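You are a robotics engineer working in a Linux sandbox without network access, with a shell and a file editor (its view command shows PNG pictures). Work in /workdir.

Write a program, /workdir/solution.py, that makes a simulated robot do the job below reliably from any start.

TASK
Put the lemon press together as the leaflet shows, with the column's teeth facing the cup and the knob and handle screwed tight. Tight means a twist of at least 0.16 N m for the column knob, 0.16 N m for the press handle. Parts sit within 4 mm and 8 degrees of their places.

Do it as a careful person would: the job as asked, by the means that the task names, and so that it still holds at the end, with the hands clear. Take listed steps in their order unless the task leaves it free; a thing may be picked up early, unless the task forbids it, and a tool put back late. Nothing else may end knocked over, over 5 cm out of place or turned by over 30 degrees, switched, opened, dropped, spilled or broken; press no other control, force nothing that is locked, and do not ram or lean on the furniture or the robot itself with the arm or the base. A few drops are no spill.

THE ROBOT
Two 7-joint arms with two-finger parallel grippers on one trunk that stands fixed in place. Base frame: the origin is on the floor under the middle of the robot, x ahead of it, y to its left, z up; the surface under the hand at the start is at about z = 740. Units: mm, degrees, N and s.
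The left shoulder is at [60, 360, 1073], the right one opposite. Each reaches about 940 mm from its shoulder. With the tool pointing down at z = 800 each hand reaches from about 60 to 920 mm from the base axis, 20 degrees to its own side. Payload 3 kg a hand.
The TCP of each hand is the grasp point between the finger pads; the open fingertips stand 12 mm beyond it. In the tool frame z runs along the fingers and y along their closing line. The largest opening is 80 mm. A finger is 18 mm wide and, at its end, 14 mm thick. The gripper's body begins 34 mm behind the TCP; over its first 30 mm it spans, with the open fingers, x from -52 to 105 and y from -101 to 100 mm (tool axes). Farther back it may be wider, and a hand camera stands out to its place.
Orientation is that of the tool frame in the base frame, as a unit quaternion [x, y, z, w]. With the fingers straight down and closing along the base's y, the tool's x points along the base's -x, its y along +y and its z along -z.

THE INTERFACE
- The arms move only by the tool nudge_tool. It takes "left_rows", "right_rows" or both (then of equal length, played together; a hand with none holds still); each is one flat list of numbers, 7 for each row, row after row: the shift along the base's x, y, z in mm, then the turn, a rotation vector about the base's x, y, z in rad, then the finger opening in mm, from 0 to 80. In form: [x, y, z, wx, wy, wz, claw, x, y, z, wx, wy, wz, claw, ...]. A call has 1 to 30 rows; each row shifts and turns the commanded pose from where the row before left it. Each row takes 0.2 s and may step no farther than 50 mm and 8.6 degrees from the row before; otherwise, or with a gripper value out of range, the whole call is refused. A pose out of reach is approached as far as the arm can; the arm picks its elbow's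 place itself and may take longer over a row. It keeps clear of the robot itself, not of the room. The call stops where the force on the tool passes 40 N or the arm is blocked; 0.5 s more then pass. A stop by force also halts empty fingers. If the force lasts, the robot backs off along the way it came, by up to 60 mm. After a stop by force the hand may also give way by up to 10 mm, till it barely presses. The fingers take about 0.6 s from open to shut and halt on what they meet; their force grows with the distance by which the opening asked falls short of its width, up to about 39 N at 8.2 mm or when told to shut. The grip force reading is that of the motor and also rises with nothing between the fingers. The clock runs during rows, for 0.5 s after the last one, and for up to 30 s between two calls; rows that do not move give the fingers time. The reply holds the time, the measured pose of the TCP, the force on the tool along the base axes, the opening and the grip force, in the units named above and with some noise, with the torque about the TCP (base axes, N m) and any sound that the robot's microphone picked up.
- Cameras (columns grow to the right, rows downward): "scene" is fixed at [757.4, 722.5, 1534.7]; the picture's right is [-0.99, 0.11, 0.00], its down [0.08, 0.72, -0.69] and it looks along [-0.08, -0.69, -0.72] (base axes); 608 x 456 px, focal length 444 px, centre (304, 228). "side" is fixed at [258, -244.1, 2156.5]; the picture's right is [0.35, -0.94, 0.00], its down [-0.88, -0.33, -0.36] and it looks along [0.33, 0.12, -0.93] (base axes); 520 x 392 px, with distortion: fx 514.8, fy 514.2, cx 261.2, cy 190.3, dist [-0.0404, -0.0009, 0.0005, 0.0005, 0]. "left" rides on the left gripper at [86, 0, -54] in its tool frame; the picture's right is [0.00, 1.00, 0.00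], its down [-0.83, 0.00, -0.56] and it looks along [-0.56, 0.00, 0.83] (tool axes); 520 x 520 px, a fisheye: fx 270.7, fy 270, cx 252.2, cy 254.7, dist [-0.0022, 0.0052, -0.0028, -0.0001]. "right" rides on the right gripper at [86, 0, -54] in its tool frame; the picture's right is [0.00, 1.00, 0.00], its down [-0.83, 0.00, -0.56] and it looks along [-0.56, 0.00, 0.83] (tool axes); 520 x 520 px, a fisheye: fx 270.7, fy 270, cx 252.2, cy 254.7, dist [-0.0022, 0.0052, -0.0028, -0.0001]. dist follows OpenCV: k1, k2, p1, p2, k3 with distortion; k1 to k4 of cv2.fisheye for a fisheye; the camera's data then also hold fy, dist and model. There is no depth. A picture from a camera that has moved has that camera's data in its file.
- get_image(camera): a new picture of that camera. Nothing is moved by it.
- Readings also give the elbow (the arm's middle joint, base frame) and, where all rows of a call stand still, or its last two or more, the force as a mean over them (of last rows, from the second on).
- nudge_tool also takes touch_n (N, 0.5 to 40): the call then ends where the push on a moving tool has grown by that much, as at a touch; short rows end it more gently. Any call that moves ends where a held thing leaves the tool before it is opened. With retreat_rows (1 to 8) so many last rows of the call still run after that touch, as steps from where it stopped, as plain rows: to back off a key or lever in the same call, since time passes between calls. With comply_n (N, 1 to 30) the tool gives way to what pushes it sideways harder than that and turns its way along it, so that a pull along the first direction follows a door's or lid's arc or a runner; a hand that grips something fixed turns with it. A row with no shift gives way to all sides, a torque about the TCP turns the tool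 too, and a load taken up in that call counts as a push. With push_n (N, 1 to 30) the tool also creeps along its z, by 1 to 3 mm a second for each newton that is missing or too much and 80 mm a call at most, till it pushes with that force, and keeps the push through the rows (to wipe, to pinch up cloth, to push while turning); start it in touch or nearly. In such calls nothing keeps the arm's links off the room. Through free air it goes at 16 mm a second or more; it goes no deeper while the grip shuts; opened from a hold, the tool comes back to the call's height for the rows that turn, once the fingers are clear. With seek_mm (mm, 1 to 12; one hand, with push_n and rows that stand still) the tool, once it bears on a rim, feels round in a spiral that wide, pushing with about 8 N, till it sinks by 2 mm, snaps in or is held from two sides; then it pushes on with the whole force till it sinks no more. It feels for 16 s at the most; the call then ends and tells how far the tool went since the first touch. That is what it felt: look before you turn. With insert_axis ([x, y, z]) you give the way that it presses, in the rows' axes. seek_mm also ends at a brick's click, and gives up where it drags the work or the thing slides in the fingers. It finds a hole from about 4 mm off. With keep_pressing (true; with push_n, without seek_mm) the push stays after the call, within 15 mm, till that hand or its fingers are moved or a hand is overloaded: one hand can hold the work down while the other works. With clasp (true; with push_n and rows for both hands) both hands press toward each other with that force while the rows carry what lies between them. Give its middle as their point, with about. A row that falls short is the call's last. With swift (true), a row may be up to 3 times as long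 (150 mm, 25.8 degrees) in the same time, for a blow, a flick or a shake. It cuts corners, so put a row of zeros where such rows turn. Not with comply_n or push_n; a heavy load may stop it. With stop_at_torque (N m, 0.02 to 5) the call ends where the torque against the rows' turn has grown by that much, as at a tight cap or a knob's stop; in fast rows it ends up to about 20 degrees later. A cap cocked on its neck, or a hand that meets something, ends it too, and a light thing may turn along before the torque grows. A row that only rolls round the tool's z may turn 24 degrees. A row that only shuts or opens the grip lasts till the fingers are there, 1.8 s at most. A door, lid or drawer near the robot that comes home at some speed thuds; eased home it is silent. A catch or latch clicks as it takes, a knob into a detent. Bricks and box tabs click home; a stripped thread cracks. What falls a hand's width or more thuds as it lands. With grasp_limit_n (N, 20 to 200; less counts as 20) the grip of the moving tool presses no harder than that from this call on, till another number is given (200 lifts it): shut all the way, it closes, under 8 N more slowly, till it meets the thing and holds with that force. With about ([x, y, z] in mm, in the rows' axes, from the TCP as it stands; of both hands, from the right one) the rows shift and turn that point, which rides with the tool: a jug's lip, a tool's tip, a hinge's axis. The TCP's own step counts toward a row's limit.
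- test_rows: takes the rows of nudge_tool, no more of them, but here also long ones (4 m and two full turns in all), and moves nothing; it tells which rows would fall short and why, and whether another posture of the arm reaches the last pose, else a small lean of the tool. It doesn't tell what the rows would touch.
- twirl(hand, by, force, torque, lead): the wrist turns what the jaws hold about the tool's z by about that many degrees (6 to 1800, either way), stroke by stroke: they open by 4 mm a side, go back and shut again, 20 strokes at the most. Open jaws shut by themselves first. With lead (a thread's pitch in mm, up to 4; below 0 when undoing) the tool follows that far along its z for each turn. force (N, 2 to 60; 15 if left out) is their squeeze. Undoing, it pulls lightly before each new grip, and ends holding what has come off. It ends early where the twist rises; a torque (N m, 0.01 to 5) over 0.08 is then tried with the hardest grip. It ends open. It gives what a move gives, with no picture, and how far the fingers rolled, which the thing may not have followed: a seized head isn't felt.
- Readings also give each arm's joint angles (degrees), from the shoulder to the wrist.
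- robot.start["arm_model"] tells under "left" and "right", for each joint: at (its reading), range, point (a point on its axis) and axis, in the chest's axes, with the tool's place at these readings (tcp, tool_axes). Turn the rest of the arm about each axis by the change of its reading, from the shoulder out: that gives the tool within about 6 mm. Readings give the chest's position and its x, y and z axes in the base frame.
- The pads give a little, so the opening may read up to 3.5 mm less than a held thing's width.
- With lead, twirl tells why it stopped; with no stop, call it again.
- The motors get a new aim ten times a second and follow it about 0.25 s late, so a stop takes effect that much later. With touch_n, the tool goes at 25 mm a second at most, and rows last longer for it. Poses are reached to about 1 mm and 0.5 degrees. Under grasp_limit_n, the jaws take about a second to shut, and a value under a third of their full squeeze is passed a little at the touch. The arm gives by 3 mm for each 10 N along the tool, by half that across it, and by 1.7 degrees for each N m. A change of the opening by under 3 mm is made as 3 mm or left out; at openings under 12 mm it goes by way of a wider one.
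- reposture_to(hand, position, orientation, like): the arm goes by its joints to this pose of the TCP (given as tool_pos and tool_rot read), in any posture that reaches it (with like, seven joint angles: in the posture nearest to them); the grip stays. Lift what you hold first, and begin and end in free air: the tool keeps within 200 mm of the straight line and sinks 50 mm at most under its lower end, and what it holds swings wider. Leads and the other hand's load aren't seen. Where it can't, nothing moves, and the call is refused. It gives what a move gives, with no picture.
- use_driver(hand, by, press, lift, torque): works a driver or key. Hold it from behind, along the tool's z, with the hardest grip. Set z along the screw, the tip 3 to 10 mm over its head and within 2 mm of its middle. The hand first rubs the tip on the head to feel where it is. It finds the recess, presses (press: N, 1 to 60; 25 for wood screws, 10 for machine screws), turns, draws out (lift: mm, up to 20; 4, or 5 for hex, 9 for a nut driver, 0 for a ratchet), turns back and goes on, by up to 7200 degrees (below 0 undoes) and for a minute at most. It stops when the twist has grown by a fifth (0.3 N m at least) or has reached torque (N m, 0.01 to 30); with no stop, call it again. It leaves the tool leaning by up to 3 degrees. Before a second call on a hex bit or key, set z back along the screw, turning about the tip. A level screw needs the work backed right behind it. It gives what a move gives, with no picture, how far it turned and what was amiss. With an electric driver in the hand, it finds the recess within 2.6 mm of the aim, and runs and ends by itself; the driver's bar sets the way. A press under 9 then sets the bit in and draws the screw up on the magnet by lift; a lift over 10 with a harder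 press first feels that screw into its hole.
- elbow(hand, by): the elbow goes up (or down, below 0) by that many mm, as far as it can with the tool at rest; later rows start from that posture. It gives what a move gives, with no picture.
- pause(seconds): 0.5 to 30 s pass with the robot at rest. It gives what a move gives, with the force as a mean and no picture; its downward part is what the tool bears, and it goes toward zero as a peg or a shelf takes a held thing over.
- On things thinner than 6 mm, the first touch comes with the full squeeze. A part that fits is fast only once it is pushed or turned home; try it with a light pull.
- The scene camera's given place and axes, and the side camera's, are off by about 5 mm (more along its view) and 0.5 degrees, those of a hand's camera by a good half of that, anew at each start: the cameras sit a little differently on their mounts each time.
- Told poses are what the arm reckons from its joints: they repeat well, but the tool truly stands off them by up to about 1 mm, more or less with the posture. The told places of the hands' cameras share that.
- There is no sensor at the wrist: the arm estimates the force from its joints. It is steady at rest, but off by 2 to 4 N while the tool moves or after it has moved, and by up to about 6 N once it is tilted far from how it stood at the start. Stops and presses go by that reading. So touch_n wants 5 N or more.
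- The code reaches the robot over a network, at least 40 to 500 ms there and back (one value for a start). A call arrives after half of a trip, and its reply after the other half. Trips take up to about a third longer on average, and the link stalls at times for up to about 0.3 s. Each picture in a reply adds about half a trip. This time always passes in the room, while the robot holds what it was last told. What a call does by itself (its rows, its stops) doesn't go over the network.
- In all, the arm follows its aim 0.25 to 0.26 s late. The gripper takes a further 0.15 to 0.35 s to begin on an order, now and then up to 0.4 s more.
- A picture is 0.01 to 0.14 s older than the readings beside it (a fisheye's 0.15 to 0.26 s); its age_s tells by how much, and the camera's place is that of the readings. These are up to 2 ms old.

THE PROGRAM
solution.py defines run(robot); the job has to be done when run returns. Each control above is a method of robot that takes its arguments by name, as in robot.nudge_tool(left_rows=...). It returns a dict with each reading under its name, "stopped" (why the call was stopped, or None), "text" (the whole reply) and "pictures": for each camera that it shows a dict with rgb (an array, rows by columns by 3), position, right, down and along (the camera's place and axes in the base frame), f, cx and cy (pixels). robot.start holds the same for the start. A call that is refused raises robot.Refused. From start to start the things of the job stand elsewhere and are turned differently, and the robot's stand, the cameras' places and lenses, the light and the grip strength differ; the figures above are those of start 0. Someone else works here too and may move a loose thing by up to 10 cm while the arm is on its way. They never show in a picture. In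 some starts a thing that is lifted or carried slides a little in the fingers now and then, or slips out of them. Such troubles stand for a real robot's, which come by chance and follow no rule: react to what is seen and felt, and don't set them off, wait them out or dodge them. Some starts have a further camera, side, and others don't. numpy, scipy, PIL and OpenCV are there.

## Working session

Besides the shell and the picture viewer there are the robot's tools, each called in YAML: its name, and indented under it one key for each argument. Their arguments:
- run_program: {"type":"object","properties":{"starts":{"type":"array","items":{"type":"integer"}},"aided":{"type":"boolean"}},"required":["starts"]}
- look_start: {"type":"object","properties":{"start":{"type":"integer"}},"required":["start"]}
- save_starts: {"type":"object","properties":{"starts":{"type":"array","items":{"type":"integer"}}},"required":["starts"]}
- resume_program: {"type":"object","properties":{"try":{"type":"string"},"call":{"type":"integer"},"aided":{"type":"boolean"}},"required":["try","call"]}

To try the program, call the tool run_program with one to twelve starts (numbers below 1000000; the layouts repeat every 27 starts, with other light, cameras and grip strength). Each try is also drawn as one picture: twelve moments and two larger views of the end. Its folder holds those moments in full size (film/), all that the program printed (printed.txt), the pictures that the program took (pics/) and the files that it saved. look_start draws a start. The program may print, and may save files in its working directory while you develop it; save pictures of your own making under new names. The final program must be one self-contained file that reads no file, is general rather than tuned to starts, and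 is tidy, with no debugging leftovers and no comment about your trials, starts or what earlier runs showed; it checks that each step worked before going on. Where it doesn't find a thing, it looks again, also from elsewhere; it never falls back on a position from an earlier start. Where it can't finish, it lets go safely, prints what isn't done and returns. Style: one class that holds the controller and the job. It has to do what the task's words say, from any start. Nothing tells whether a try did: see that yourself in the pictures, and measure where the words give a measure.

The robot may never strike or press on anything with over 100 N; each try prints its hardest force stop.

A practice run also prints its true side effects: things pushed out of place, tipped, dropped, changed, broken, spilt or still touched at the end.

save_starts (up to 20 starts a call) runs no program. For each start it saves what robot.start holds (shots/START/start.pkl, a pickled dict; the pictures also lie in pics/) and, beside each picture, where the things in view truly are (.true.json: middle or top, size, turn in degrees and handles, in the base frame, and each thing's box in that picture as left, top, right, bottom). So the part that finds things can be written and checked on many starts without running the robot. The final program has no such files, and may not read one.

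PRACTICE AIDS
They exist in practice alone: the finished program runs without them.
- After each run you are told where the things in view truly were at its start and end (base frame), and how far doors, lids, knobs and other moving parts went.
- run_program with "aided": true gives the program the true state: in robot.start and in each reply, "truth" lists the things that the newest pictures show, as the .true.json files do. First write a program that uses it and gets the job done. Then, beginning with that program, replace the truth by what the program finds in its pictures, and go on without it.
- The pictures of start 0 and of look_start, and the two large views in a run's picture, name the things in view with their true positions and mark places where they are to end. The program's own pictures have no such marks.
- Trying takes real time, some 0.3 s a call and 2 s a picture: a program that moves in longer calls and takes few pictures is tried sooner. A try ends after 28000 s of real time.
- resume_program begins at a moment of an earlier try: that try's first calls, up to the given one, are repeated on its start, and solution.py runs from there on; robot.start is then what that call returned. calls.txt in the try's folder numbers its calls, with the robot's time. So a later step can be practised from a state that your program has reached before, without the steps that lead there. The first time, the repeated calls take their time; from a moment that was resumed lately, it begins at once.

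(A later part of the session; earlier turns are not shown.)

```bash
cd /workdir && ls -la . src dev && wc -l src/*.py && cat src/10_geometry.py src/25_consts.py
```

```text
.:
total 5520
drwxr-xr-x  8 agent agent    4096 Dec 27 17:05 .
drwxr-xr-x 22 root  root     4096 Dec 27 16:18 ..
drwxr-xr-x  2 agent agent    4096 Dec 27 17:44 dev
drwxr-xr-x  2 agent agent    4096 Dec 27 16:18 pics
drwxr-xr-x 42 agent agent    4096 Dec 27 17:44 runs
drwxr-xr-x 29 agent agent    4096 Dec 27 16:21 shots
-rw-r--r--  1 agent agent   46422 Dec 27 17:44 solution.py
drwxr-xr-x  2 agent agent    4096 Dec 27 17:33 src
drwxr-xr-x  3 agent agent    4096 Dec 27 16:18 start0
-rw-r--r--  1 agent agent   16488 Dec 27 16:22 tab.txt
-rw-r--r--  1 agent agent     534 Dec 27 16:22 tools_tab.py
-rw-r--r--  1 agent agent  969430 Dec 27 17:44 v.png
-rw-r--r--  1 agent agent 2527261 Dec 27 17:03 v2.png
-rw-r--r--  1 agent agent 2041776 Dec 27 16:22 v3.png

dev:
total 168
drwxr-xr-x 2 agent agent 4096 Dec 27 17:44 .
drwxr-xr-x 8 agent agent 4096 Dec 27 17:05 ..
-rw-r--r-- 1 agent agent 2738 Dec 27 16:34 alib.py
-rw-r--r-- 1 agent agent 6395 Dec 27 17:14 ba.py
-rw-r--r-- 1 agent agent 4989 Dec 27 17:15 cams.pkl
-rw-r--r-- 1 agent agent  294 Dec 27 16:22 e1.py
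-rw-r--r-- 1 agent agent  663 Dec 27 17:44 e10.py
-rw-r--r-- 1 agent agent  895 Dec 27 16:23 e2.py
-rw-r--r-- 1 agent agent 1520 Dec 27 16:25 e3.py
-rw-r--r-- 1 agent agent 1415 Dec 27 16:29 e4.py
-rw-r--r-- 1 agent agent 3854 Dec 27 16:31 e5.py
-rw-r--r-- 1 agent agent 2129 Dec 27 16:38 e6.py
-rw-r--r-- 1 agent agent 1789 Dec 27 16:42 e7.py
-rw-r--r-- 1 agent agent  766 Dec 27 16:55 e8.py
-rw-r--r-- 1 agent agent  634 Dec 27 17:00 e9.py
-rw-r--r-- 1 agent agent 3259 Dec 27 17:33 eng.py
-rw-r--r-- 1 agent agent 1326 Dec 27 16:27 geo.py
-rw-r--r-- 1 agent agent  664 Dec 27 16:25 mont.py
-rw-r--r-- 1 agent agent  681 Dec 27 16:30 orth.py
-rw-r--r-- 1 agent agent 3000 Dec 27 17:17 shapes_src.txt
-rw-r--r-- 1 agent agent  543 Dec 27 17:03 sv.py
-rw-r--r-- 1 agent agent  982 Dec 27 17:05 t1.py
-rw-r--r-- 1 agent agent  598 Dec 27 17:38 t10.py
-rw-r--r-- 1 agent agent  979 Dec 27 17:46 t11.py
-rw-r--r-- 1 agent agent  842 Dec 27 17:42 t12.py
-rw-r--r-- 1 agent agent  619 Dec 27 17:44 t13.py
-rw-r--r-- 1 agent agent  615 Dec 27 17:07 t2.py
-rw-r--r-- 1 agent agent  595 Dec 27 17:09 t3.py
-rw-r--r-- 1 agent agent  515 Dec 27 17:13 t4.py
-rw-r--r-- 1 agent agent  927 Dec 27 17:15 t5.py
-rw-r--r-- 1 agent agent  347 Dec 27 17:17 t6.py
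-rw-r--r-- 1 agent agent 1833 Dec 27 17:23 t7.py
-rw-r--r-- 1 agent agent  322 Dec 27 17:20 t8.py
-rw-r--r-- 1 agent agent 1168 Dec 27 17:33 t9.py
-rw-r--r-- 1 agent agent 2421 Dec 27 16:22 xlib.py
-rw-r--r-- 1 agent agent  458 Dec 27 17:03 z1.py
-rw-r--r-- 1 agent agent  313 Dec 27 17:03 z2.py
-rw-r--r-- 1 agent agent  378 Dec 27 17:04 z3.py
-rw-r--r-- 1 agent agent  170 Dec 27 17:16 z4.py
-rw-r--r-- 1 agent agent  177 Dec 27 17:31 z5.py

src:
total 80
drwxr-xr-x 2 agent agent  4096 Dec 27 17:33 .
drwxr-xr-x 8 agent agent  4096 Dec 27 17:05 ..
-rw-r--r-- 1 agent agent  4869 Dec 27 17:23 10_geometry.py
-rw-r--r-- 1 agent agent  4304 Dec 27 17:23 20_shapes.py
-rw-r--r-- 1 agent agent    91 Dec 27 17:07 25_consts.py
-rw-r--r-- 1 agent agent  7852 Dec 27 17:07 30_vision.py
-rw-r--r-- 1 agent agent  4667 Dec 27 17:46 40_search.py
-rw-r--r-- 1 agent agent  7785 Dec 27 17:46 50_plan.py
-rw-r--r-- 1 agent agent 26722 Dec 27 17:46 60_job.py
  138 src/10_geometry.py
   72 src/20_shapes.py
    4 src/25_consts.py
  150 src/30_vision.py
   89 src/40_search.py
  165 src/50_plan.py
  517 src/60_job.py
 1135 total
"""Assembles the lemon press with two arms, guided by the hand cameras and by touch."""
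import itertools
import math
from types import SimpleNamespace as Record

import cv2
import numpy as np
from scipy.spatial.transform import Rotation

HANDS = ("left", "right")
TABLE = 740.0
DOWN = np.diag([-1.0, 1.0, -1.0, 1.0])


# ---------------------------------------------------------------- poses (4 x 4 matrices, mm)

def frame(position=(0, 0, 0), turn=(0, 0, 0)):
    """The pose with this position and this rotation vector (degrees)."""
    pose = np.eye(4)
    pose[:3, :3] = Rotation.from_rotvec(np.array(turn, float), degrees=True).as_matrix()
    pose[:3, 3] = position
    return pose


def standing(x, y, z, yaw=0.0):
    return frame((x, y, z), (0, 0, yaw))


def shifted(pose, x=0.0, y=0.0, z=0.0):
    return frame((x, y, z)) @ pose


def inverse(pose):
    return np.linalg.inv(pose)


def apply(poses, points):
    return points @ np.swapaxes(poses[..., :3, :3], -1, -2) + poses[..., None, :3, 3]


def turn_of(matrix):
    return Rotation.from_matrix(matrix[:3, :3]).as_rotvec(degrees=True)


def yaw_of(pose):
    return math.degrees(math.atan2(pose[1, 0] - pose[0, 1], pose[0, 0] + pose[1, 1]))


def tilt_of(pose):
    return math.degrees(math.acos(np.clip(pose[2, 2], -1, 1)))


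def wrapped(angle, period=360.0):
    return (angle + period / 2) % period - period / 2


def length(vectors):
    return np.linalg.norm(vectors, axis=-1)


def dot(a, b):
    return np.sum(a * b, -1)


def ramp(values, low, high):
    return np.clip((values - low) / (high - low), 0, 1)


def unit(vectors):
    return vectors / (length(vectors)[..., None] + 1e-9)


# ---------------------------------------------------------------- shapes

ORANGE, DARK, STEEL, WOOD, PAPER, BARE = range(6)


def loft(tone, outlines):
    """The closed surface through a loop of outlines: its triangles, and its edges with both normals."""
    a = np.array(outlines, float)
    b, d = np.roll(a, -1, 1), np.roll(a, -1, 0)
    c = np.roll(b, -1, 0)
    normal = unit(np.cross(c - a, d - b))
    faces = np.stack([a, b, c, a, c, d], 2).reshape(-1, 3, 3)
    edges = np.stack([a, b, np.roll(normal, 1, 0), normal, a, d, np.roll(normal, 1, 1), normal], 2).reshape(-1, 4, 3)
    faces = faces[length(np.cross(faces[:, 1] - faces[:, 0], faces[:, 2] - faces[:, 0])) > 1e-3]
    edges = edges[(length(edges[:, 1] - edges[:, 0]) > 1e-3) & (np.sum(edges[:, 2] * edges[:, 3], 1) < 0.9999)]
    return Record(faces=faces, edges=edges, face_tones=np.full(len(faces), tone), edge_tones=np.full(len(edges), tone))


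def turned(tone, profile, at=(0, 0), sides=32):
    """A solid of revolution; the profile lists (radius, height), going up on the outside."""
    angle = np.arange(sides) * 2 * np.pi / sides
    circle = np.c_[np.cos(angle), np.sin(angle)]
    return loft(tone, [np.c_[at + r * circle, np.full(sides, z)] for r, z in profile])


def squared(tone, profile, at=(0, 0), longer=0.0, corners=None):
    """As turned, with outlines that are rectangles: (half width in x, height), longer in y."""
    angle = np.radians(np.arange(4)[:, None] * 90 + (np.linspace(0, 90, 6) if corners else 45))
    signs = np.array([[1, 1], [-1, 1], [-1, -1], [1, -1]])[:, None]
    arcs = np.stack([np.cos(angle), np.sin(angle)], -1)
    outlines = []
    for half, z in profile:
        radii = np.minimum(np.broadcast_to(corners or 0.0, 4), half)[:, None, None]
        points = (signs * ([half, half + longer * (half > 0)] - radii) + radii * arcs).reshape(-1, 2)
        outlines.append(np.c_[at + points, np.full(len(points), z)])
    return loft(tone, outlines)


def prism(tone, outline, bottom, top):
    """An upright prism on a convex outline that runs anticlockwise."""
    outline = np.array(outline, float)
    middle = outline * 0 + outline.mean(0)
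    levels = (middle, bottom), (outline, bottom), (outline, top), (middle, top)
    return loft(tone, [np.c_[points, np.full(len(points), z)] for points, z in levels])


def box(tone, x0, x1, y0, y1, z0, z1):
    return prism(tone, [(x0, y0), (x1, y0), (x1, y1), (x0, y1)], z0, z1)


def placed(shape, pose):
    faces, edges = apply(pose, shape.faces), shape.edges @ pose[:3, :3].T
    edges[:, :2] += pose[:3, 3]
    return Record(**{**vars(shape), "faces": faces if np.linalg.det(pose) > 0 else faces[:, ::-1], "edges": edges})


def joined(*shapes):
    return Record(**{key: np.concatenate([vars(shape)[key] for shape in shapes]) for key in vars(shapes[0])})



def wire(*paths):
    """A shape that is nothing but lines through these points."""
    ends = np.concatenate([np.stack([path[:-1], path[1:]], 1) for path in paths])
    edges = np.concatenate([ends, np.broadcast_to([[1, 0, 0], [-1, 0, 0]], ends.shape)], 1)
    return Record(faces=np.zeros((0, 3, 3)), edges=edges, face_tones=np.zeros(0, int), edge_tones=np.full(len(edges), PAPER))
IMAGE_CIRCLE = 290
CREASE = math.cos(math.radians(50))
CLEAR_EDGE = 0.18
ORANGENESS = 0.25
```

```bash
cd /workdir && cat src/20_shapes.py src/30_vision.py src/40_search.py
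```

```text
def cloud(shape, pitch):
    """Points all over a shape, about a pitch apart, and their tones."""
    a, b, c = shape.faces.transpose(1, 0, 2)
    areas = length(np.cross(b - a, c - a))
    random = np.random.default_rng(0)
    index = random.choice(len(areas), int(3 * areas.sum() / pitch ** 2), p=areas / areas.sum())
    points = np.einsum("ni,nij->nj", random.dirichlet([1, 1, 1], len(index)), shape.faces[index])
    _, kept = np.unique(np.floor(points / pitch), axis=0, return_index=True)
    return points[kept], shape.face_tones[index][kept]


def both_fingers(finger, gap):
    one = placed(finger, frame((0, gap / 2, 0)))
    return joined(one, placed(one, np.diag([1.0, -1.0, 1.0, 1.0])))


def sleeve(half, bottom, top):
    return squared(ORANGE, [(half, bottom), (half, top - 1), (half - 1, top), (10.6, top), (9.4, top - 1), (9.4, bottom)],
                   corners=1.2)


def rod(tone, radius, bottom, top, at=(0, 0), sides=24):
    return turned(tone, [(0, bottom), (radius, bottom), (radius, top), (0, top)], at, sides)


# Each part of the press stands on z = 0, turned as it is in the finished press: the cup to -y, the handle to +x.
SHAPES = dict(
    foot=joined(
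        squared(ORANGE, [(0, 0), (59.5, 0), (59.5, 10), (57.5, 12), (0, 12)], (0, -45), 25, (18.8, 18.8, 42.6, 42.6)),
        sleeve(19.8, 12, 72),
        turned(ORANGE, [(32.8, 12), (32.8, 15.5), (28.4, 15.5), (28.4, 12)], (0, -70))),
    cup=turned(STEEL, [(0, 0), (26.8, 0), (27.6, 52), (27.4, 52), (26.4, 2), (0, 2)]),
    column=joined(box(STEEL, -8.8, 8.8, -8.8, 8.8, 0, 190), box(DARK, -13.8, 13.8, -13.8, 13.8, 76.5, 83),
                  rod(STEEL, 3.7, 189, 202, sides=16)),
    arm=joined(sleeve(17.8, 0, 26), box(ORANGE, -11.8, 11.8, -28, -16, 0, 11.2),
               turned(ORANGE, [(46, 0), (46, 11.7), (35.9, 11.7), (35.9, 0)], (0, -70))),
    funnel=joined(
        turned(STEEL, [(0, 0), (5, 0), (6, 8), (29, 23.5), (35, 36), (40.8, 48), (40.6, 48), (34.5, 36), (28.5, 23.5),
                       (4, 9), (0, 9)]),
        box(DARK, 40, 63.1, -6.8, 6.8, 37.2, 46.8)),
    strainer=turned(STEEL, [(0, 0), (37.2, 0), (37.2, 2), (19.4, 2), (19.9, 12), (17.3, 21), (10, 29), (0, 36)]),
    spring=turned(DARK, [(17.6, 1.5), (17.6, 33.7), (14.8, 33.7), (14.8, 1.5)]),
    head=joined(
        sleeve(18.6, 0, 33.8),
        squared(ORANGE, [(0, 23.8), (8.8, 23.8), (8.8, 34.3), (7.3, 35.8), (0, 35.8)], (0, -49.7), 23, 2),
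        turned(STEEL, [(0, 0), (34.3, 0), (32.7, 9), (27.5, 18), (18.4, 25), (0, 28)], (0, -70)),
        placed(rod(ORANGE, 15, 17, 52.1), frame((0, 0, 16.8), (0, 90, 0))),
        rod(STEEL, 10, 28, 35, (41, 0), 16), rod(STEEL, 3.6, 34, 47, (41, 0), 16)),
    knob=turned(DARK, [(0, 0), (14.9, 0), (14.9, 15.8), (10.5, 20), (0, 20)]),
    handle=joined(
        turned(STEEL, [(0, 0), (9.5, 0), (9.5, 13.9), (4.9, 20.6), (4.9, 65), (0, 65)], sides=24),
        turned(DARK, [(0, 62.6), (9.1, 62.6), (12.8, 66.8), (12.8, 111.2), (9.6, 115), (0, 115)])),
    block=box(WOOD, -75, 75, -40, 40, 0, 36),
    leaflet=placed(prism(PAPER, [(-94.4, 0), (96, 0), (80.7, 264.6)], -215, 215), frame(turn=[120 / math.sqrt(3)] * 3)))
LIDDED = dict(cup=rod(STEEL, 27.6, 0, 52), spring=rod(DARK, 17.6, 0, 34))
CLOUDS = {name: cloud(shape, 3)[0] for name, shape in SHAPES.items()}
IN_BLOCK = dict(column=standing(-35, 0, 6, 90), handle=standing(40, 0, 36))

# The hand, in the tool frame.
FINGER = joined(box(DARK, -9, 9, 0, 14.5, -10, 12), box(PAPER, -10.5, 10.5, 8, 21, -20, -8),
                box(PAPER, -10.5, 10.5, 14, 27, -36, -18))
PALM = box(PAPER, -21, 21, -102, 102, -60, -34)
HAND = joined(PALM, box(PAPER, -32, 32, -104, 104, -115, -60), box(PAPER, -53, -20, -16, 16, -90, -34),
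              box(DARK, 70, 106, -15, 15, -82, -40), box(DARK, 25, 80, -15, 15, -100, -55),
              box(PAPER, -45, 45, -88, 88, -200, -110))
FINGER_LINES = wire(
    [(8.68, 1.5, 8.95), (8.68, 14.4, 8.95), (8.68, 14.4, -5.5)], [(8.68, 9.39, 8.95), (8.68, 9.39, -6)],
    [(7, 7.99, -6.58), (-8.09, 7.99, -6.58), (-8.09, 1, -6.58)], [(9.75, 8.84, -9), (9.75, 17.15, -22)],
    [(9.75, 15.78, -8), (9.75, 25.52, -23), (9.75, 25.5, -33)], [(-9.75, 9.04, -8), (-9.75, 13.78, -17)])
CAMERA_MOUNT = np.array([[0, -0.827, -0.5622, 86.5], [1, 0, 0, 0], [0, -0.5622, 0.827, -54.6], [0, 0, 0, 1]])

# ---------------------------------------------------------------- fitting a shape to pictures

def to_pixels(view, points):
    """Where points of the base frame appear in a fisheye view."""
    local = (points - view.eye[:3, 3]) @ view.eye[:3, :3]
    off_axis = np.hypot(local[..., 0], local[..., 1]) + 1e-9
    angle = np.arctan2(off_axis, local[..., 2])
    scale = angle * np.polyval([*view.dist[::-1], 1], angle ** 2) / off_axis
    return local[..., :2] * scale[..., None] * view.focal + view.centre


def in_picture(view, pixels, margin=4):
    inside = np.all((pixels > margin) & (pixels < np.array(view.rgb.shape[1::-1]) - 1 - margin), -1)
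    return inside & (length(pixels - view.centre) < IMAGE_CIRCLE - margin)


def sample(image, pixels):
    pixels = pixels.astype(np.float32)
    return cv2.remap(image, pixels[..., 0], pixels[..., 1], cv2.INTER_LINEAR, borderMode=cv2.BORDER_REPLICATE)


def hidden(eye, points, faces):
    """Which points lie behind any of the triangles."""
    rays = (points - eye).astype(np.float32)
    a, b, c = (faces - eye).astype(np.float32).transpose(1, 0, 2)
    volume = np.sum(a * np.cross(c, b), 1)
    a, b, c, volume = (array[volume > 0] for array in (a, b, c, volume))
    u, v, w = (rays @ np.cross(p, q).T for p, q in ((b, a), (c, b), (a, c)))
    return np.any((u >= 0) & (v >= 0) & (w >= 0) & (u + v + w > volume), 1)


def visible_edges(shape, view, blockers):
    """Evenly spread points on the outline and the creases of a placed shape, with their normals in the picture."""
    eye = view.eye[:3, 3]
    start, end, first, second = shape.edges.transpose(1, 0, 2)
    facing = [np.sum(normal * (eye - start), 1) > 0 for normal in (first, second)]
    outline = facing[0] != facing[1]
    chosen = np.flatnonzero(outline | (facing[0] & (np.sum(first * second, 1) < CREASE)))
    run = np.r_[0, np.cumsum(length(to_pixels(view, end[chosen]) - to_pixels(view, start[chosen])))]
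    spacing = max(3.0, run[-1] / 500)
    marks = np.arange(spacing / 2, run[-1], spacing)
    slot = np.searchsorted(run, marks) - 1
    index, share = chosen[slot], (marks - run[slot]) / np.diff(run)[slot]
    points = start[index] + share[:, None] * (end - start)[index]
    outward = unit(first + second)[index]
    pixels = to_pixels(view, points)
    seen = in_picture(view, pixels)
    seen[seen] = ~hidden(eye, (points + 0.4 * outward)[seen], np.concatenate([shape.faces, *blockers]))
    along = unit(to_pixels(view, points + 0.1 * unit(end - start)[index]) - pixels)
    normals = np.c_[-along[:, 1], along[:, 0]]
    normals *= np.where(np.sum(normals * (to_pixels(view, points + 0.1 * outward) - pixels), 1) < 0, -1, 1)[:, None]
    tones = np.where(outline[index], shape.edge_tones[index], -1)
    return Record(points=points[seen], pixels=pixels[seen], normals=normals[seen], tones=tones[seen],
                  index=index[seen], share=share[seen], whole=len(points))


def orangeness(colour):
    return (colour[..., 0] - colour[..., 1]) / (colour[..., 0] + 20)


def edge_strength(view, edges, reach):
    """How much the picture looks like the wanted edge, in half pixels across each edge point."""
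    steps = np.arange(-2 * reach - 2, 2 * reach + 3) / 2
    across = edges.pixels[:, None] + steps[:, None] * edges.normals[:, None]
    along = (edges.normals @ [[0, 1], [-1, 0]])[:, None]
    colour = sum(sample(view.rgb, across + side * along) for side in (-1.2, 0, 1.2)) / 3
    rise = (colour[:, 4:] - colour[:, :-4]) + (colour[:, 3:-1] - colour[:, 1:-3])
    strength = length(rise) / (colour.mean((1, 2))[:, None] + 25)
    dark, orange = edges.tones == DARK, edges.tones == ORANGE
    strength[dark] *= np.where(rise[dark].sum(-1) > 0, 1, 0.3)
    strength[orange] *= np.where(orangeness(colour[orange, :-4]) > ORANGENESS, 1, 0.3)
    return strength


def saturated(strength):
    return strength ** 2 / (strength ** 2 + CLEAR_EDGE ** 2)


def nearest_edge(strength):
    """For each row, the offset (pixels) of the best peak near the middle, and how clear it is."""
    before, peak, after = strength[:, :-2], strength[:, 1:-1], strength[:, 2:]
    offsets = (np.arange(peak.shape[1]) - peak.shape[1] // 2) / 2
    merit = ((peak >= before) & (peak > after)) * np.sqrt(peak) * np.exp(-(offsets / 2.5) ** 2)
    best = np.arange(len(peak)), merit.argmax(1)
    finer = (before - after)[best] / np.minimum((before - 2 * peak + after)[best], -1e-6) / 4
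    found = merit[best] > 0
    return (offsets[best[1]] + finer) * found, saturated(peak[best]) * found


def edge_slopes(view, edges, axes):
    """Pixels that each edge point moves across itself for a mm or a degree along or about the axes."""
    arms = edges.points - axes[:3, 3]
    motions = [np.broadcast_to(axis, arms.shape) for axis in axes[:3, :3].T]
    motions += [np.radians(np.cross(axis, arms)) for axis in axes[:3, :3].T]
    moved = to_pixels(view, edges.points + 0.05 * np.array(motions))
    return np.sum((moved - edges.pixels) * edges.normals, -1).T / 0.05


def search_step(slopes, strength, reach):
    """The step, in spreads of the prior, that lays most edge points on edges; tried on a lattice."""
    _, sizes, directions = np.linalg.svd(slopes / math.sqrt(len(slopes)), full_matrices=False)
    spans = np.minimum(2.5 * sizes, reach)
    pitch = 0.8
    while np.prod(2 * (spans // pitch) + 1) > 6000:
        pitch *= 1.1
    ticks = [np.arange(-(span // pitch), span // pitch + 1) * pitch / (size + 1e-9) for span, size in zip(spans, sizes)]
    steps = np.array(list(itertools.product(*ticks))) @ directions
    merit = np.sqrt(saturated(strength)).astype(np.float32)
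    merit = cv2.GaussianBlur(merit, (0, 1), pitch) - cv2.GaussianBlur(merit, (0, 1), 8 + 2 * pitch)
    merit[:, [0, -1]] = 0
    some = np.arange(0, len(slopes), 1 + len(slopes) // 500)
    slots = np.clip(np.rint(2 * (steps @ slopes[some].T + reach)), 0, 4 * reach).astype(np.int32)
    return steps[np.argmax(merit[some, slots].mean(1) - 0.004 * np.sum(steps ** 2, 1))]


def fit(sights, axes, spread, reach):
    """Finds the motion that lays a shape's edges on those of the pictures.

    Each sight is a view, the shape as it is expected, and the triangles that may hide it. The spread tells
    how far the shape may be off: mm along the axes and degrees about them. Edges are sought within reach pixels.
    """
    spread, state = np.array(spread, float), np.zeros(6)
    result = Record(motion=np.eye(4), match=0.0, seen=0.0)
    for span in [reach] * (reach > 4) + [max(4, reach // 2)] * (reach > 12) + [4] * 4:
        slopes, strength, whole = [], [], 0
        for view, shape, blockers in sights:
            edges = visible_edges(placed(shape, result.motion), view, blockers)
            whole += edges.whole
            if len(edges.points):
                slopes.append(edge_slopes(view, edges, axes) * spread)
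                strength.append(edge_strength(view, edges, span))
        if sum(map(len, slopes)) < 15:
            return Record(motion=np.eye(4), match=0.0, seen=0.0)
        slopes, strength = np.concatenate(slopes), np.concatenate(strength)
        if span > 4:
            state = state + search_step(slopes, strength, span)
        else:
            offsets, clearness = nearest_edge(strength)
            step = np.zeros(6)
            for scale in (1.5, 1.0, 0.7, 0.6):
                agree = clearness / (1 + ((offsets - slopes @ step) / scale) ** 2) ** 2
                weighted = slopes.T * agree / 1.2 ** 2
                step = np.linalg.solve(weighted @ slopes + np.eye(6), weighted @ offsets - state)
            state = state + step
            result.match = np.mean(np.sqrt(clearness) * np.exp(-(offsets - slopes @ step) ** 2 / 1.5))
            result.seen = len(slopes) / whole
        result.motion = axes @ frame(*(state * spread).reshape(2, 3)) @ inverse(axes)
    return result


# ---------------------------------------------------------------- searching the table by colour

CELL, LAYER, LAYERS = 4.0, 8.0, 26
GRID = np.stack(np.meshgrid(np.arange(500, 1120, CELL), np.arange(-660, 700, CELL), indexing="ij"), -1)


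def grid_at(height):
    return np.dstack([GRID, np.full(GRID.shape[:2], TABLE + height)])


def tone_map(view):
    """How much each pixel looks like each tone, judged against the table's own colour; last, whether it counts."""
    own = np.zeros(view.rgb.shape[:2], np.uint8)
    outline = to_pixels(view, apply(view.tool, cloud(joined(PALM, both_fingers(FINGER, view.gap)), 3)[0]))
    columns, rows = outline[in_picture(view, outline, 0)].astype(int).T
    own[rows, columns] = 1
    free = 1.0 - cv2.dilate(own, np.ones((13, 13)))
    logs = np.log(cv2.blur(view.rgb, (2, 2)) + 4)
    table = to_pixels(view, grid_at(0)[15:95, 50:-50])
    counts = in_picture(view, table) & (sample(free, table) > 0.5)
    red, green, blue = (logs - np.median(sample(logs, table)[counts], 0)).transpose(2, 0, 1)
    light = (red + green + blue) / 3
    orange, grey = ramp(red - green, 0.12, 0.3), ramp(blue - red, 0.15, 0.4)
    bare = (1 - orange) * (1 - grey) * ramp(light, -0.75, -0.45)
    tones = [orange, grey * ramp(light, 0.0, -0.35), grey * ramp(light, -0.7, -0.1), bare * ramp(light, 0.05, 0.3),
             grey * ramp(light, -0.1, 0.3), bare, np.ones_like(bare)]
    return (np.dstack(tones) * free[..., None]).astype(np.float32)


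def tone_volume(views):
    """For each tone, layer and cell over the table, how well the views agree that it has this tone."""
    maps = [tone_map(view) for view in views]
    layers = []
    for layer in range(LAYERS):
        seen = []
        for view, tones in zip(views, maps):
            pixels = to_pixels(view, grid_at(layer * LAYER))
            nearness = ramp(length(GRID - view.eye[:2, 3]), 750, 250) * in_picture(view, pixels)
            seen.append((sample(tones, pixels) * nearness[..., None]).astype(np.float32))
        total = sum(seen)
        agreed = total[..., :-1] / (total[..., -1:] + 0.1)
        agreed[..., BARE] = np.sqrt(agreed[..., BARE])
        layers.append(agreed)
    return np.ascontiguousarray(np.transpose(layers, (3, 0, 1, 2)))


def table_top(volume):
    """The cells of the grid that lie on the table."""
    bare = cv2.erode((volume[BARE, 0] > 0.85).astype(np.uint8), np.ones((3, 3)))
    outlines = cv2.findContours(bare, cv2.RETR_EXTERNAL, cv2.CHAIN_APPROX_SIMPLE)[0]
    corners = cv2.boxPoints(cv2.minAreaRect(max(outlines, key=cv2.contourArea)))
    return cv2.fillConvexPoly(bare * 0, np.rint(corners).astype(np.int32), 1) > 0


def top_view(shape):
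    """What a shape shows from above: for each tone some points, with bare table round about."""
    points, tones = cloud(shape, 2)
    order = np.argsort(-points[:, 2])
    cells, first = np.unique(np.rint(points[order, :2] / 3).astype(int), axis=0, return_index=True)
    points, tones = points[order[first]], tones[order[first]]
    corner = cells.min(0) - 6
    covered = np.zeros(np.ptp(cells, axis=0) + 13, np.uint8)
    covered[tuple((cells - corner).T)] = 1
    distance = cv2.distanceTransform(1 - covered, cv2.DIST_L2, 3)
    rim = (np.argwhere((distance > 1.5) & (distance < 3.5)) + corner) * 3.0
    groups = {tone: points[(tones == tone) & (points[:, 2] < (LAYERS - 1) * LAYER)] for tone in set(tones)}
    groups[BARE] = np.c_[rim, np.zeros(len(rim))]
    random = np.random.default_rng(0)
    return {tone: random.permutation(group)[:90] for tone, group in groups.items() if len(group) > 8}


def likely_places(volume, shape, yaws, free, count):
    """The poses on the free part of the table at which the colours suit the shape best."""
    groups = top_view(shape)
    margin = int(max(length(group[:, :2]).max() for group in groups.values()) / CELL) + 2
    padded = {tone: np.pad(volume[tone] * (free | (tone == BARE)), [(0, 0)] + [(margin, margin)] * 2) for tone in groups}
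    rows, columns = free.shape
    scores = np.ones((len(yaws), rows, columns), np.float32)
    for score, yaw in zip(scores, yaws):
        for tone, group in groups.items():
            cells = np.rint(apply(standing(0, 0, 0, yaw), group) / [CELL, CELL, LAYER]).astype(int) + [margin, margin, 0]
            score *= sum(padded[tone][k, i:i + rows, j:j + columns] for i, j, k in cells) / len(cells)
    places = []
    for _ in range(count):
        turn, i, j = np.unravel_index(scores.argmax(), scores.shape)
        places.append(standing(*GRID[i, j], TABLE, yaws[turn]))
        scores[abs(wrapped(yaws - yaws[turn])) < 45, max(i - 5, 0):i + 6, max(j - 5, 0):j + 6] = 0
    return places
```

```bash
cd /workdir && cat src/50_plan.py
```

```text
# ---------------------------------------------------------------- reach and room

SHOULDERS = dict(left=np.array([60, 360, 1073]), right=np.array([60, -360, 1073]))
SIDE = dict(left=1, right=-1)
UPPER_ARM, FOREARM = 327, 393
MARGINS = ((20, 12, 0.7), (12, 6, 2.0), (4, -2, np.inf))      # sideways, upward, and the cost of coming nearer
HAND_POINTS = cloud(HAND, 14)[0]
BOWL = cloud(turned(PAPER, [(0, -60), (34, -50), (53, -28), (60, 0), (0, 0)], sides=12), 22)[0]


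def posture(hand, tools):
    """The wrist's centre, its distance from the shoulder, its axis, and the roll from the middle of its range."""
    axis = tools[..., :3, 2]
    flange = tools[..., :3, 3] - 207 * axis
    back = SHOULDERS[hand] - flange
    back = unit(back - axis * dot(back, axis)[..., None])
    wrist = flange + 88 * back
    roll = np.degrees(np.arctan2(dot(back, tools[..., :3, 1]), dot(back, tools[..., :3, 0])))
    return Record(wrist=wrist, span=length(SHOULDERS[hand] - wrist), back=back, roll=wrapped(roll + 45 * SIDE[hand]))


def strain(hand, tools):
    """A cost that grows as the arm nears the end of its reach or of its roll."""
    arm = posture(hand, tools)
    stretch, twist = ramp(arm.span, 665, 716), ramp(abs(arm.roll), 100, 152)
    return np.where(np.maximum(stretch, twist) < 1, 3 * stretch ** 2 + 2 * twist ** 2, np.inf)


def reach_cost(hand, tools, rise):
    return (strain(hand, tools) + strain(hand, shifted(tools, z=rise))) * 0.7


def forearm_points(hand, tools):
    """The underside of the wrist and the forearm, with the elbow up. They bulge towards the robot's middle."""
    arm = posture(hand, tools)
    span = arm.span[..., None]
    line = (SHOULDERS[hand] - arm.wrist) / span
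    cosine = np.minimum((span ** 2 + FOREARM ** 2 - UPPER_ARM ** 2) / (2 * span * FOREARM), 1)
    forearm = cosine * line + np.sqrt(1 - cosine ** 2) * unit([0, 0, 1] - line * line[..., 2:])
    inward = SIDE[hand] * np.cross(arm.back, tools[..., :3, 2])
    return np.concatenate([(arm.wrist + along * forearm + aside * inward)[..., None, :] + BOWL
                           for along, aside in ((0, 0), (0, 72), (80, 70), (160, 45), (240, 0))], -2)


def body_points(hand, tools, gap):
    """Points on the fingers, on the hand and on the forearm."""
    return apply(tools, cloud(both_fingers(FINGER, gap), 6)[0]), apply(tools, HAND_POINTS), forearm_points(hand, tools)


def cells_of(points):
    cells = np.clip(np.rint((points[..., :2] - GRID[0, 0]) / CELL).astype(int), 0, np.array(GRID.shape[:2]) - 1)
    return cells[..., 0], cells[..., 1]


def height_map(poses):
    heights = np.zeros(GRID.shape[:2], np.float32)
    for name, pose in poses.items():
        points = apply(pose, CLOUDS[name])
        np.maximum.at(heights, cells_of(points), points[:, 2].astype(np.float32))
    return heights


def widened(heights, margin):
    return cv2.dilate(heights, cv2.getStructuringElement(cv2.MORPH_ELLIPSE, (2 * round(margin / CELL) + 1,) * 2))


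def crowding(groups, heights):
    """A cost for each pose that grows as its groups of points come near the things of a height map."""
    cost = 0.0
    limits = [np.maximum(widened(heights, sideways) + upward, TABLE + 1) for sideways, upward, _ in MARGINS]
    for points in groups:
        cells = cells_of(points)
        for limit, (*_, price) in zip(limits, MARGINS):
            cost = cost + np.where(np.any(points[..., 2] < limit[cells], -1), price, 0)
    return cost


def room_about(points, taken):
    """For each group of points, how far it keeps from the cells that are taken."""
    return cv2.distanceTransform((~taken).astype(np.uint8), cv2.DIST_L2, 5)[cells_of(points)].min(-1) * CELL


def lattice(xs, ys, yaws):
    return np.array([standing(x, y, TABLE, yaw) for x in xs for y in ys for yaw in yaws])


def between(hand, start, goal, step, turn_step=7.0):
    """Evenly spaced poses from start to goal, turning the way round that the wrist allows."""
    roll = posture(hand, goal).roll - posture(hand, start).roll
    yaw = roll + wrapped(yaw_of(goal @ inverse(start)) - roll)
    rest = turn_of(inverse(frame(turn=(0, 0, yaw)) @ start) @ goal)
    shift = (goal - start)[:3, 3]
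    count = max(1, math.ceil(length(shift) / step), math.ceil((abs(yaw) + length(rest)) / turn_step))
    shares = np.linspace(0, 1, count + 1)
    way = np.array([frame(turn=(0, 0, share * yaw)) @ start @ frame(turn=share * rest) for share in shares])
    way[:, :3, 3] = start[:3, 3] + shares[:, None] * shift
    return way


def rows_along(way, gap):
    steps = [[*(b - a)[:3, 3], *np.radians(turn_of(b @ inverse(a))), gap] for a, b in zip(way, way[1:])]
    return [float(number) for step in steps for number in step]


# ---------------------------------------------------------------- the parts, in the leaflet's order

def grasps(point, yaws, steepest):
    """Tool poses in a part's frame: at this point, with these yaws, leaning about the fingers' closing line."""
    return np.array([standing(*point, yaw) @ DOWN @ frame(turn=(0, lean, 0))
                     for yaw in yaws for lean in range(-steepest, steepest + 1, 12)])


def part(width, holds, base=None, seat=(0, 0, 0), entry=0, slack=3, is_round=False, let_go=0):
    """How a part is handled.

    It is gripped across its width and lowered onto its base. The seat is its place in the foot's frame. Entry and
    let_go are heights over the seat: where it meets its base, and where the hand is done lowering it, within slack.
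    """
    return Record(width=width, opening=min(80, width + 22), holds=holds, base=base, seat=frame(seat), entry=entry,
                  slack=slack, is_round=is_round, let_go=let_go)


ANY_YAW, SQUARE, ALONG, ACROSS = range(0, 360, 15), range(0, 360, 90), (0, 180), (90, 270)
ON_THE_RING = np.concatenate([standing(0, -70, 0, angle) @ grasps((41, 0, 14), ACROSS, 24) for angle in range(-210, 31, 15)])
PARTS = dict(
    foot=part(39.6, grasps((0, 0, 55), SQUARE, 36)),
    cup=part(54.5, grasps((0, 0, 40), ANY_YAW, 48), "foot", (0, -70, 12), 4, 2, True),
    column=part(17.8, grasps((0, 0, 176), SQUARE, 48), "foot", (0, 0, 12), 60),
    arm=part(10, ON_THE_RING, "column", (0, 0, 95), 119, 5),
    funnel=part(13.6, grasps((54, 0, 46), ALONG, 36), "arm", (0, -70, 72), 35, 5),
    strainer=part(36, grasps((0, 0, 24), ANY_YAW, 48), "funnel", (0, -70, 108), 12, 5, True),
    spring=part(35, grasps((0, 0, 33), ANY_YAW, 48), "column", (0, 0, 122), 92, 8, True, 30),
    head=part(17.8, grasps((0, -30, 37), ACROSS, 36), "column", (0, 0, 157), 57, 6),
    knob=part(29.5, grasps((0, 0, 16), ANY_YAW, 36), "column", (0, 0, 202), 12, 2, True, 8),
    handle=part(25.2, grasps((0, 0, 100), ANY_YAW, 48), "head", (41, 0, 192), 12, 2.5, True, 7))
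STEPS = list(PARTS)
SCREWED = ("knob", "handle")
DETOUR = {**dict.fromkeys(PARTS, 12.0), "column": 25.0}      # the cost of setting a part down on the way
TOO_COSTLY = 9.0
FOOTPRINT = cloud(box(ORANGE, -60, 60, -130, 40, 0, 1), 14)[0]


def spins(name, pitch):
    """The turns about its own axis that leave a part as it is."""
    return np.array([standing(0, 0, 0, yaw) for yaw in range(0, 360 if PARTS[name].is_round else 1, pitch)])


def seat_on(name, poses):
    """Where the hand lets go of a part, going by the pose of its base."""
    spec = PARTS[name]
    return poses[spec.base] @ inverse(PARTS[spec.base].seat) @ spec.seat @ frame((0, 0, spec.let_go))


def without(poses, *names):
    return {name: pose for name, pose in poses.items() if name not in names}


def at_turn_of(name, poses, site):
    """The things as they will stand when a part's turn has come."""
    return {**poses, **{earlier: site @ PARTS[earlier].seat for earlier in STEPS[:STEPS.index(name)]}}


def cheapest(plans, at_most):
    return min([at_most] + [plan.cost for plan in plans[:1]])
```

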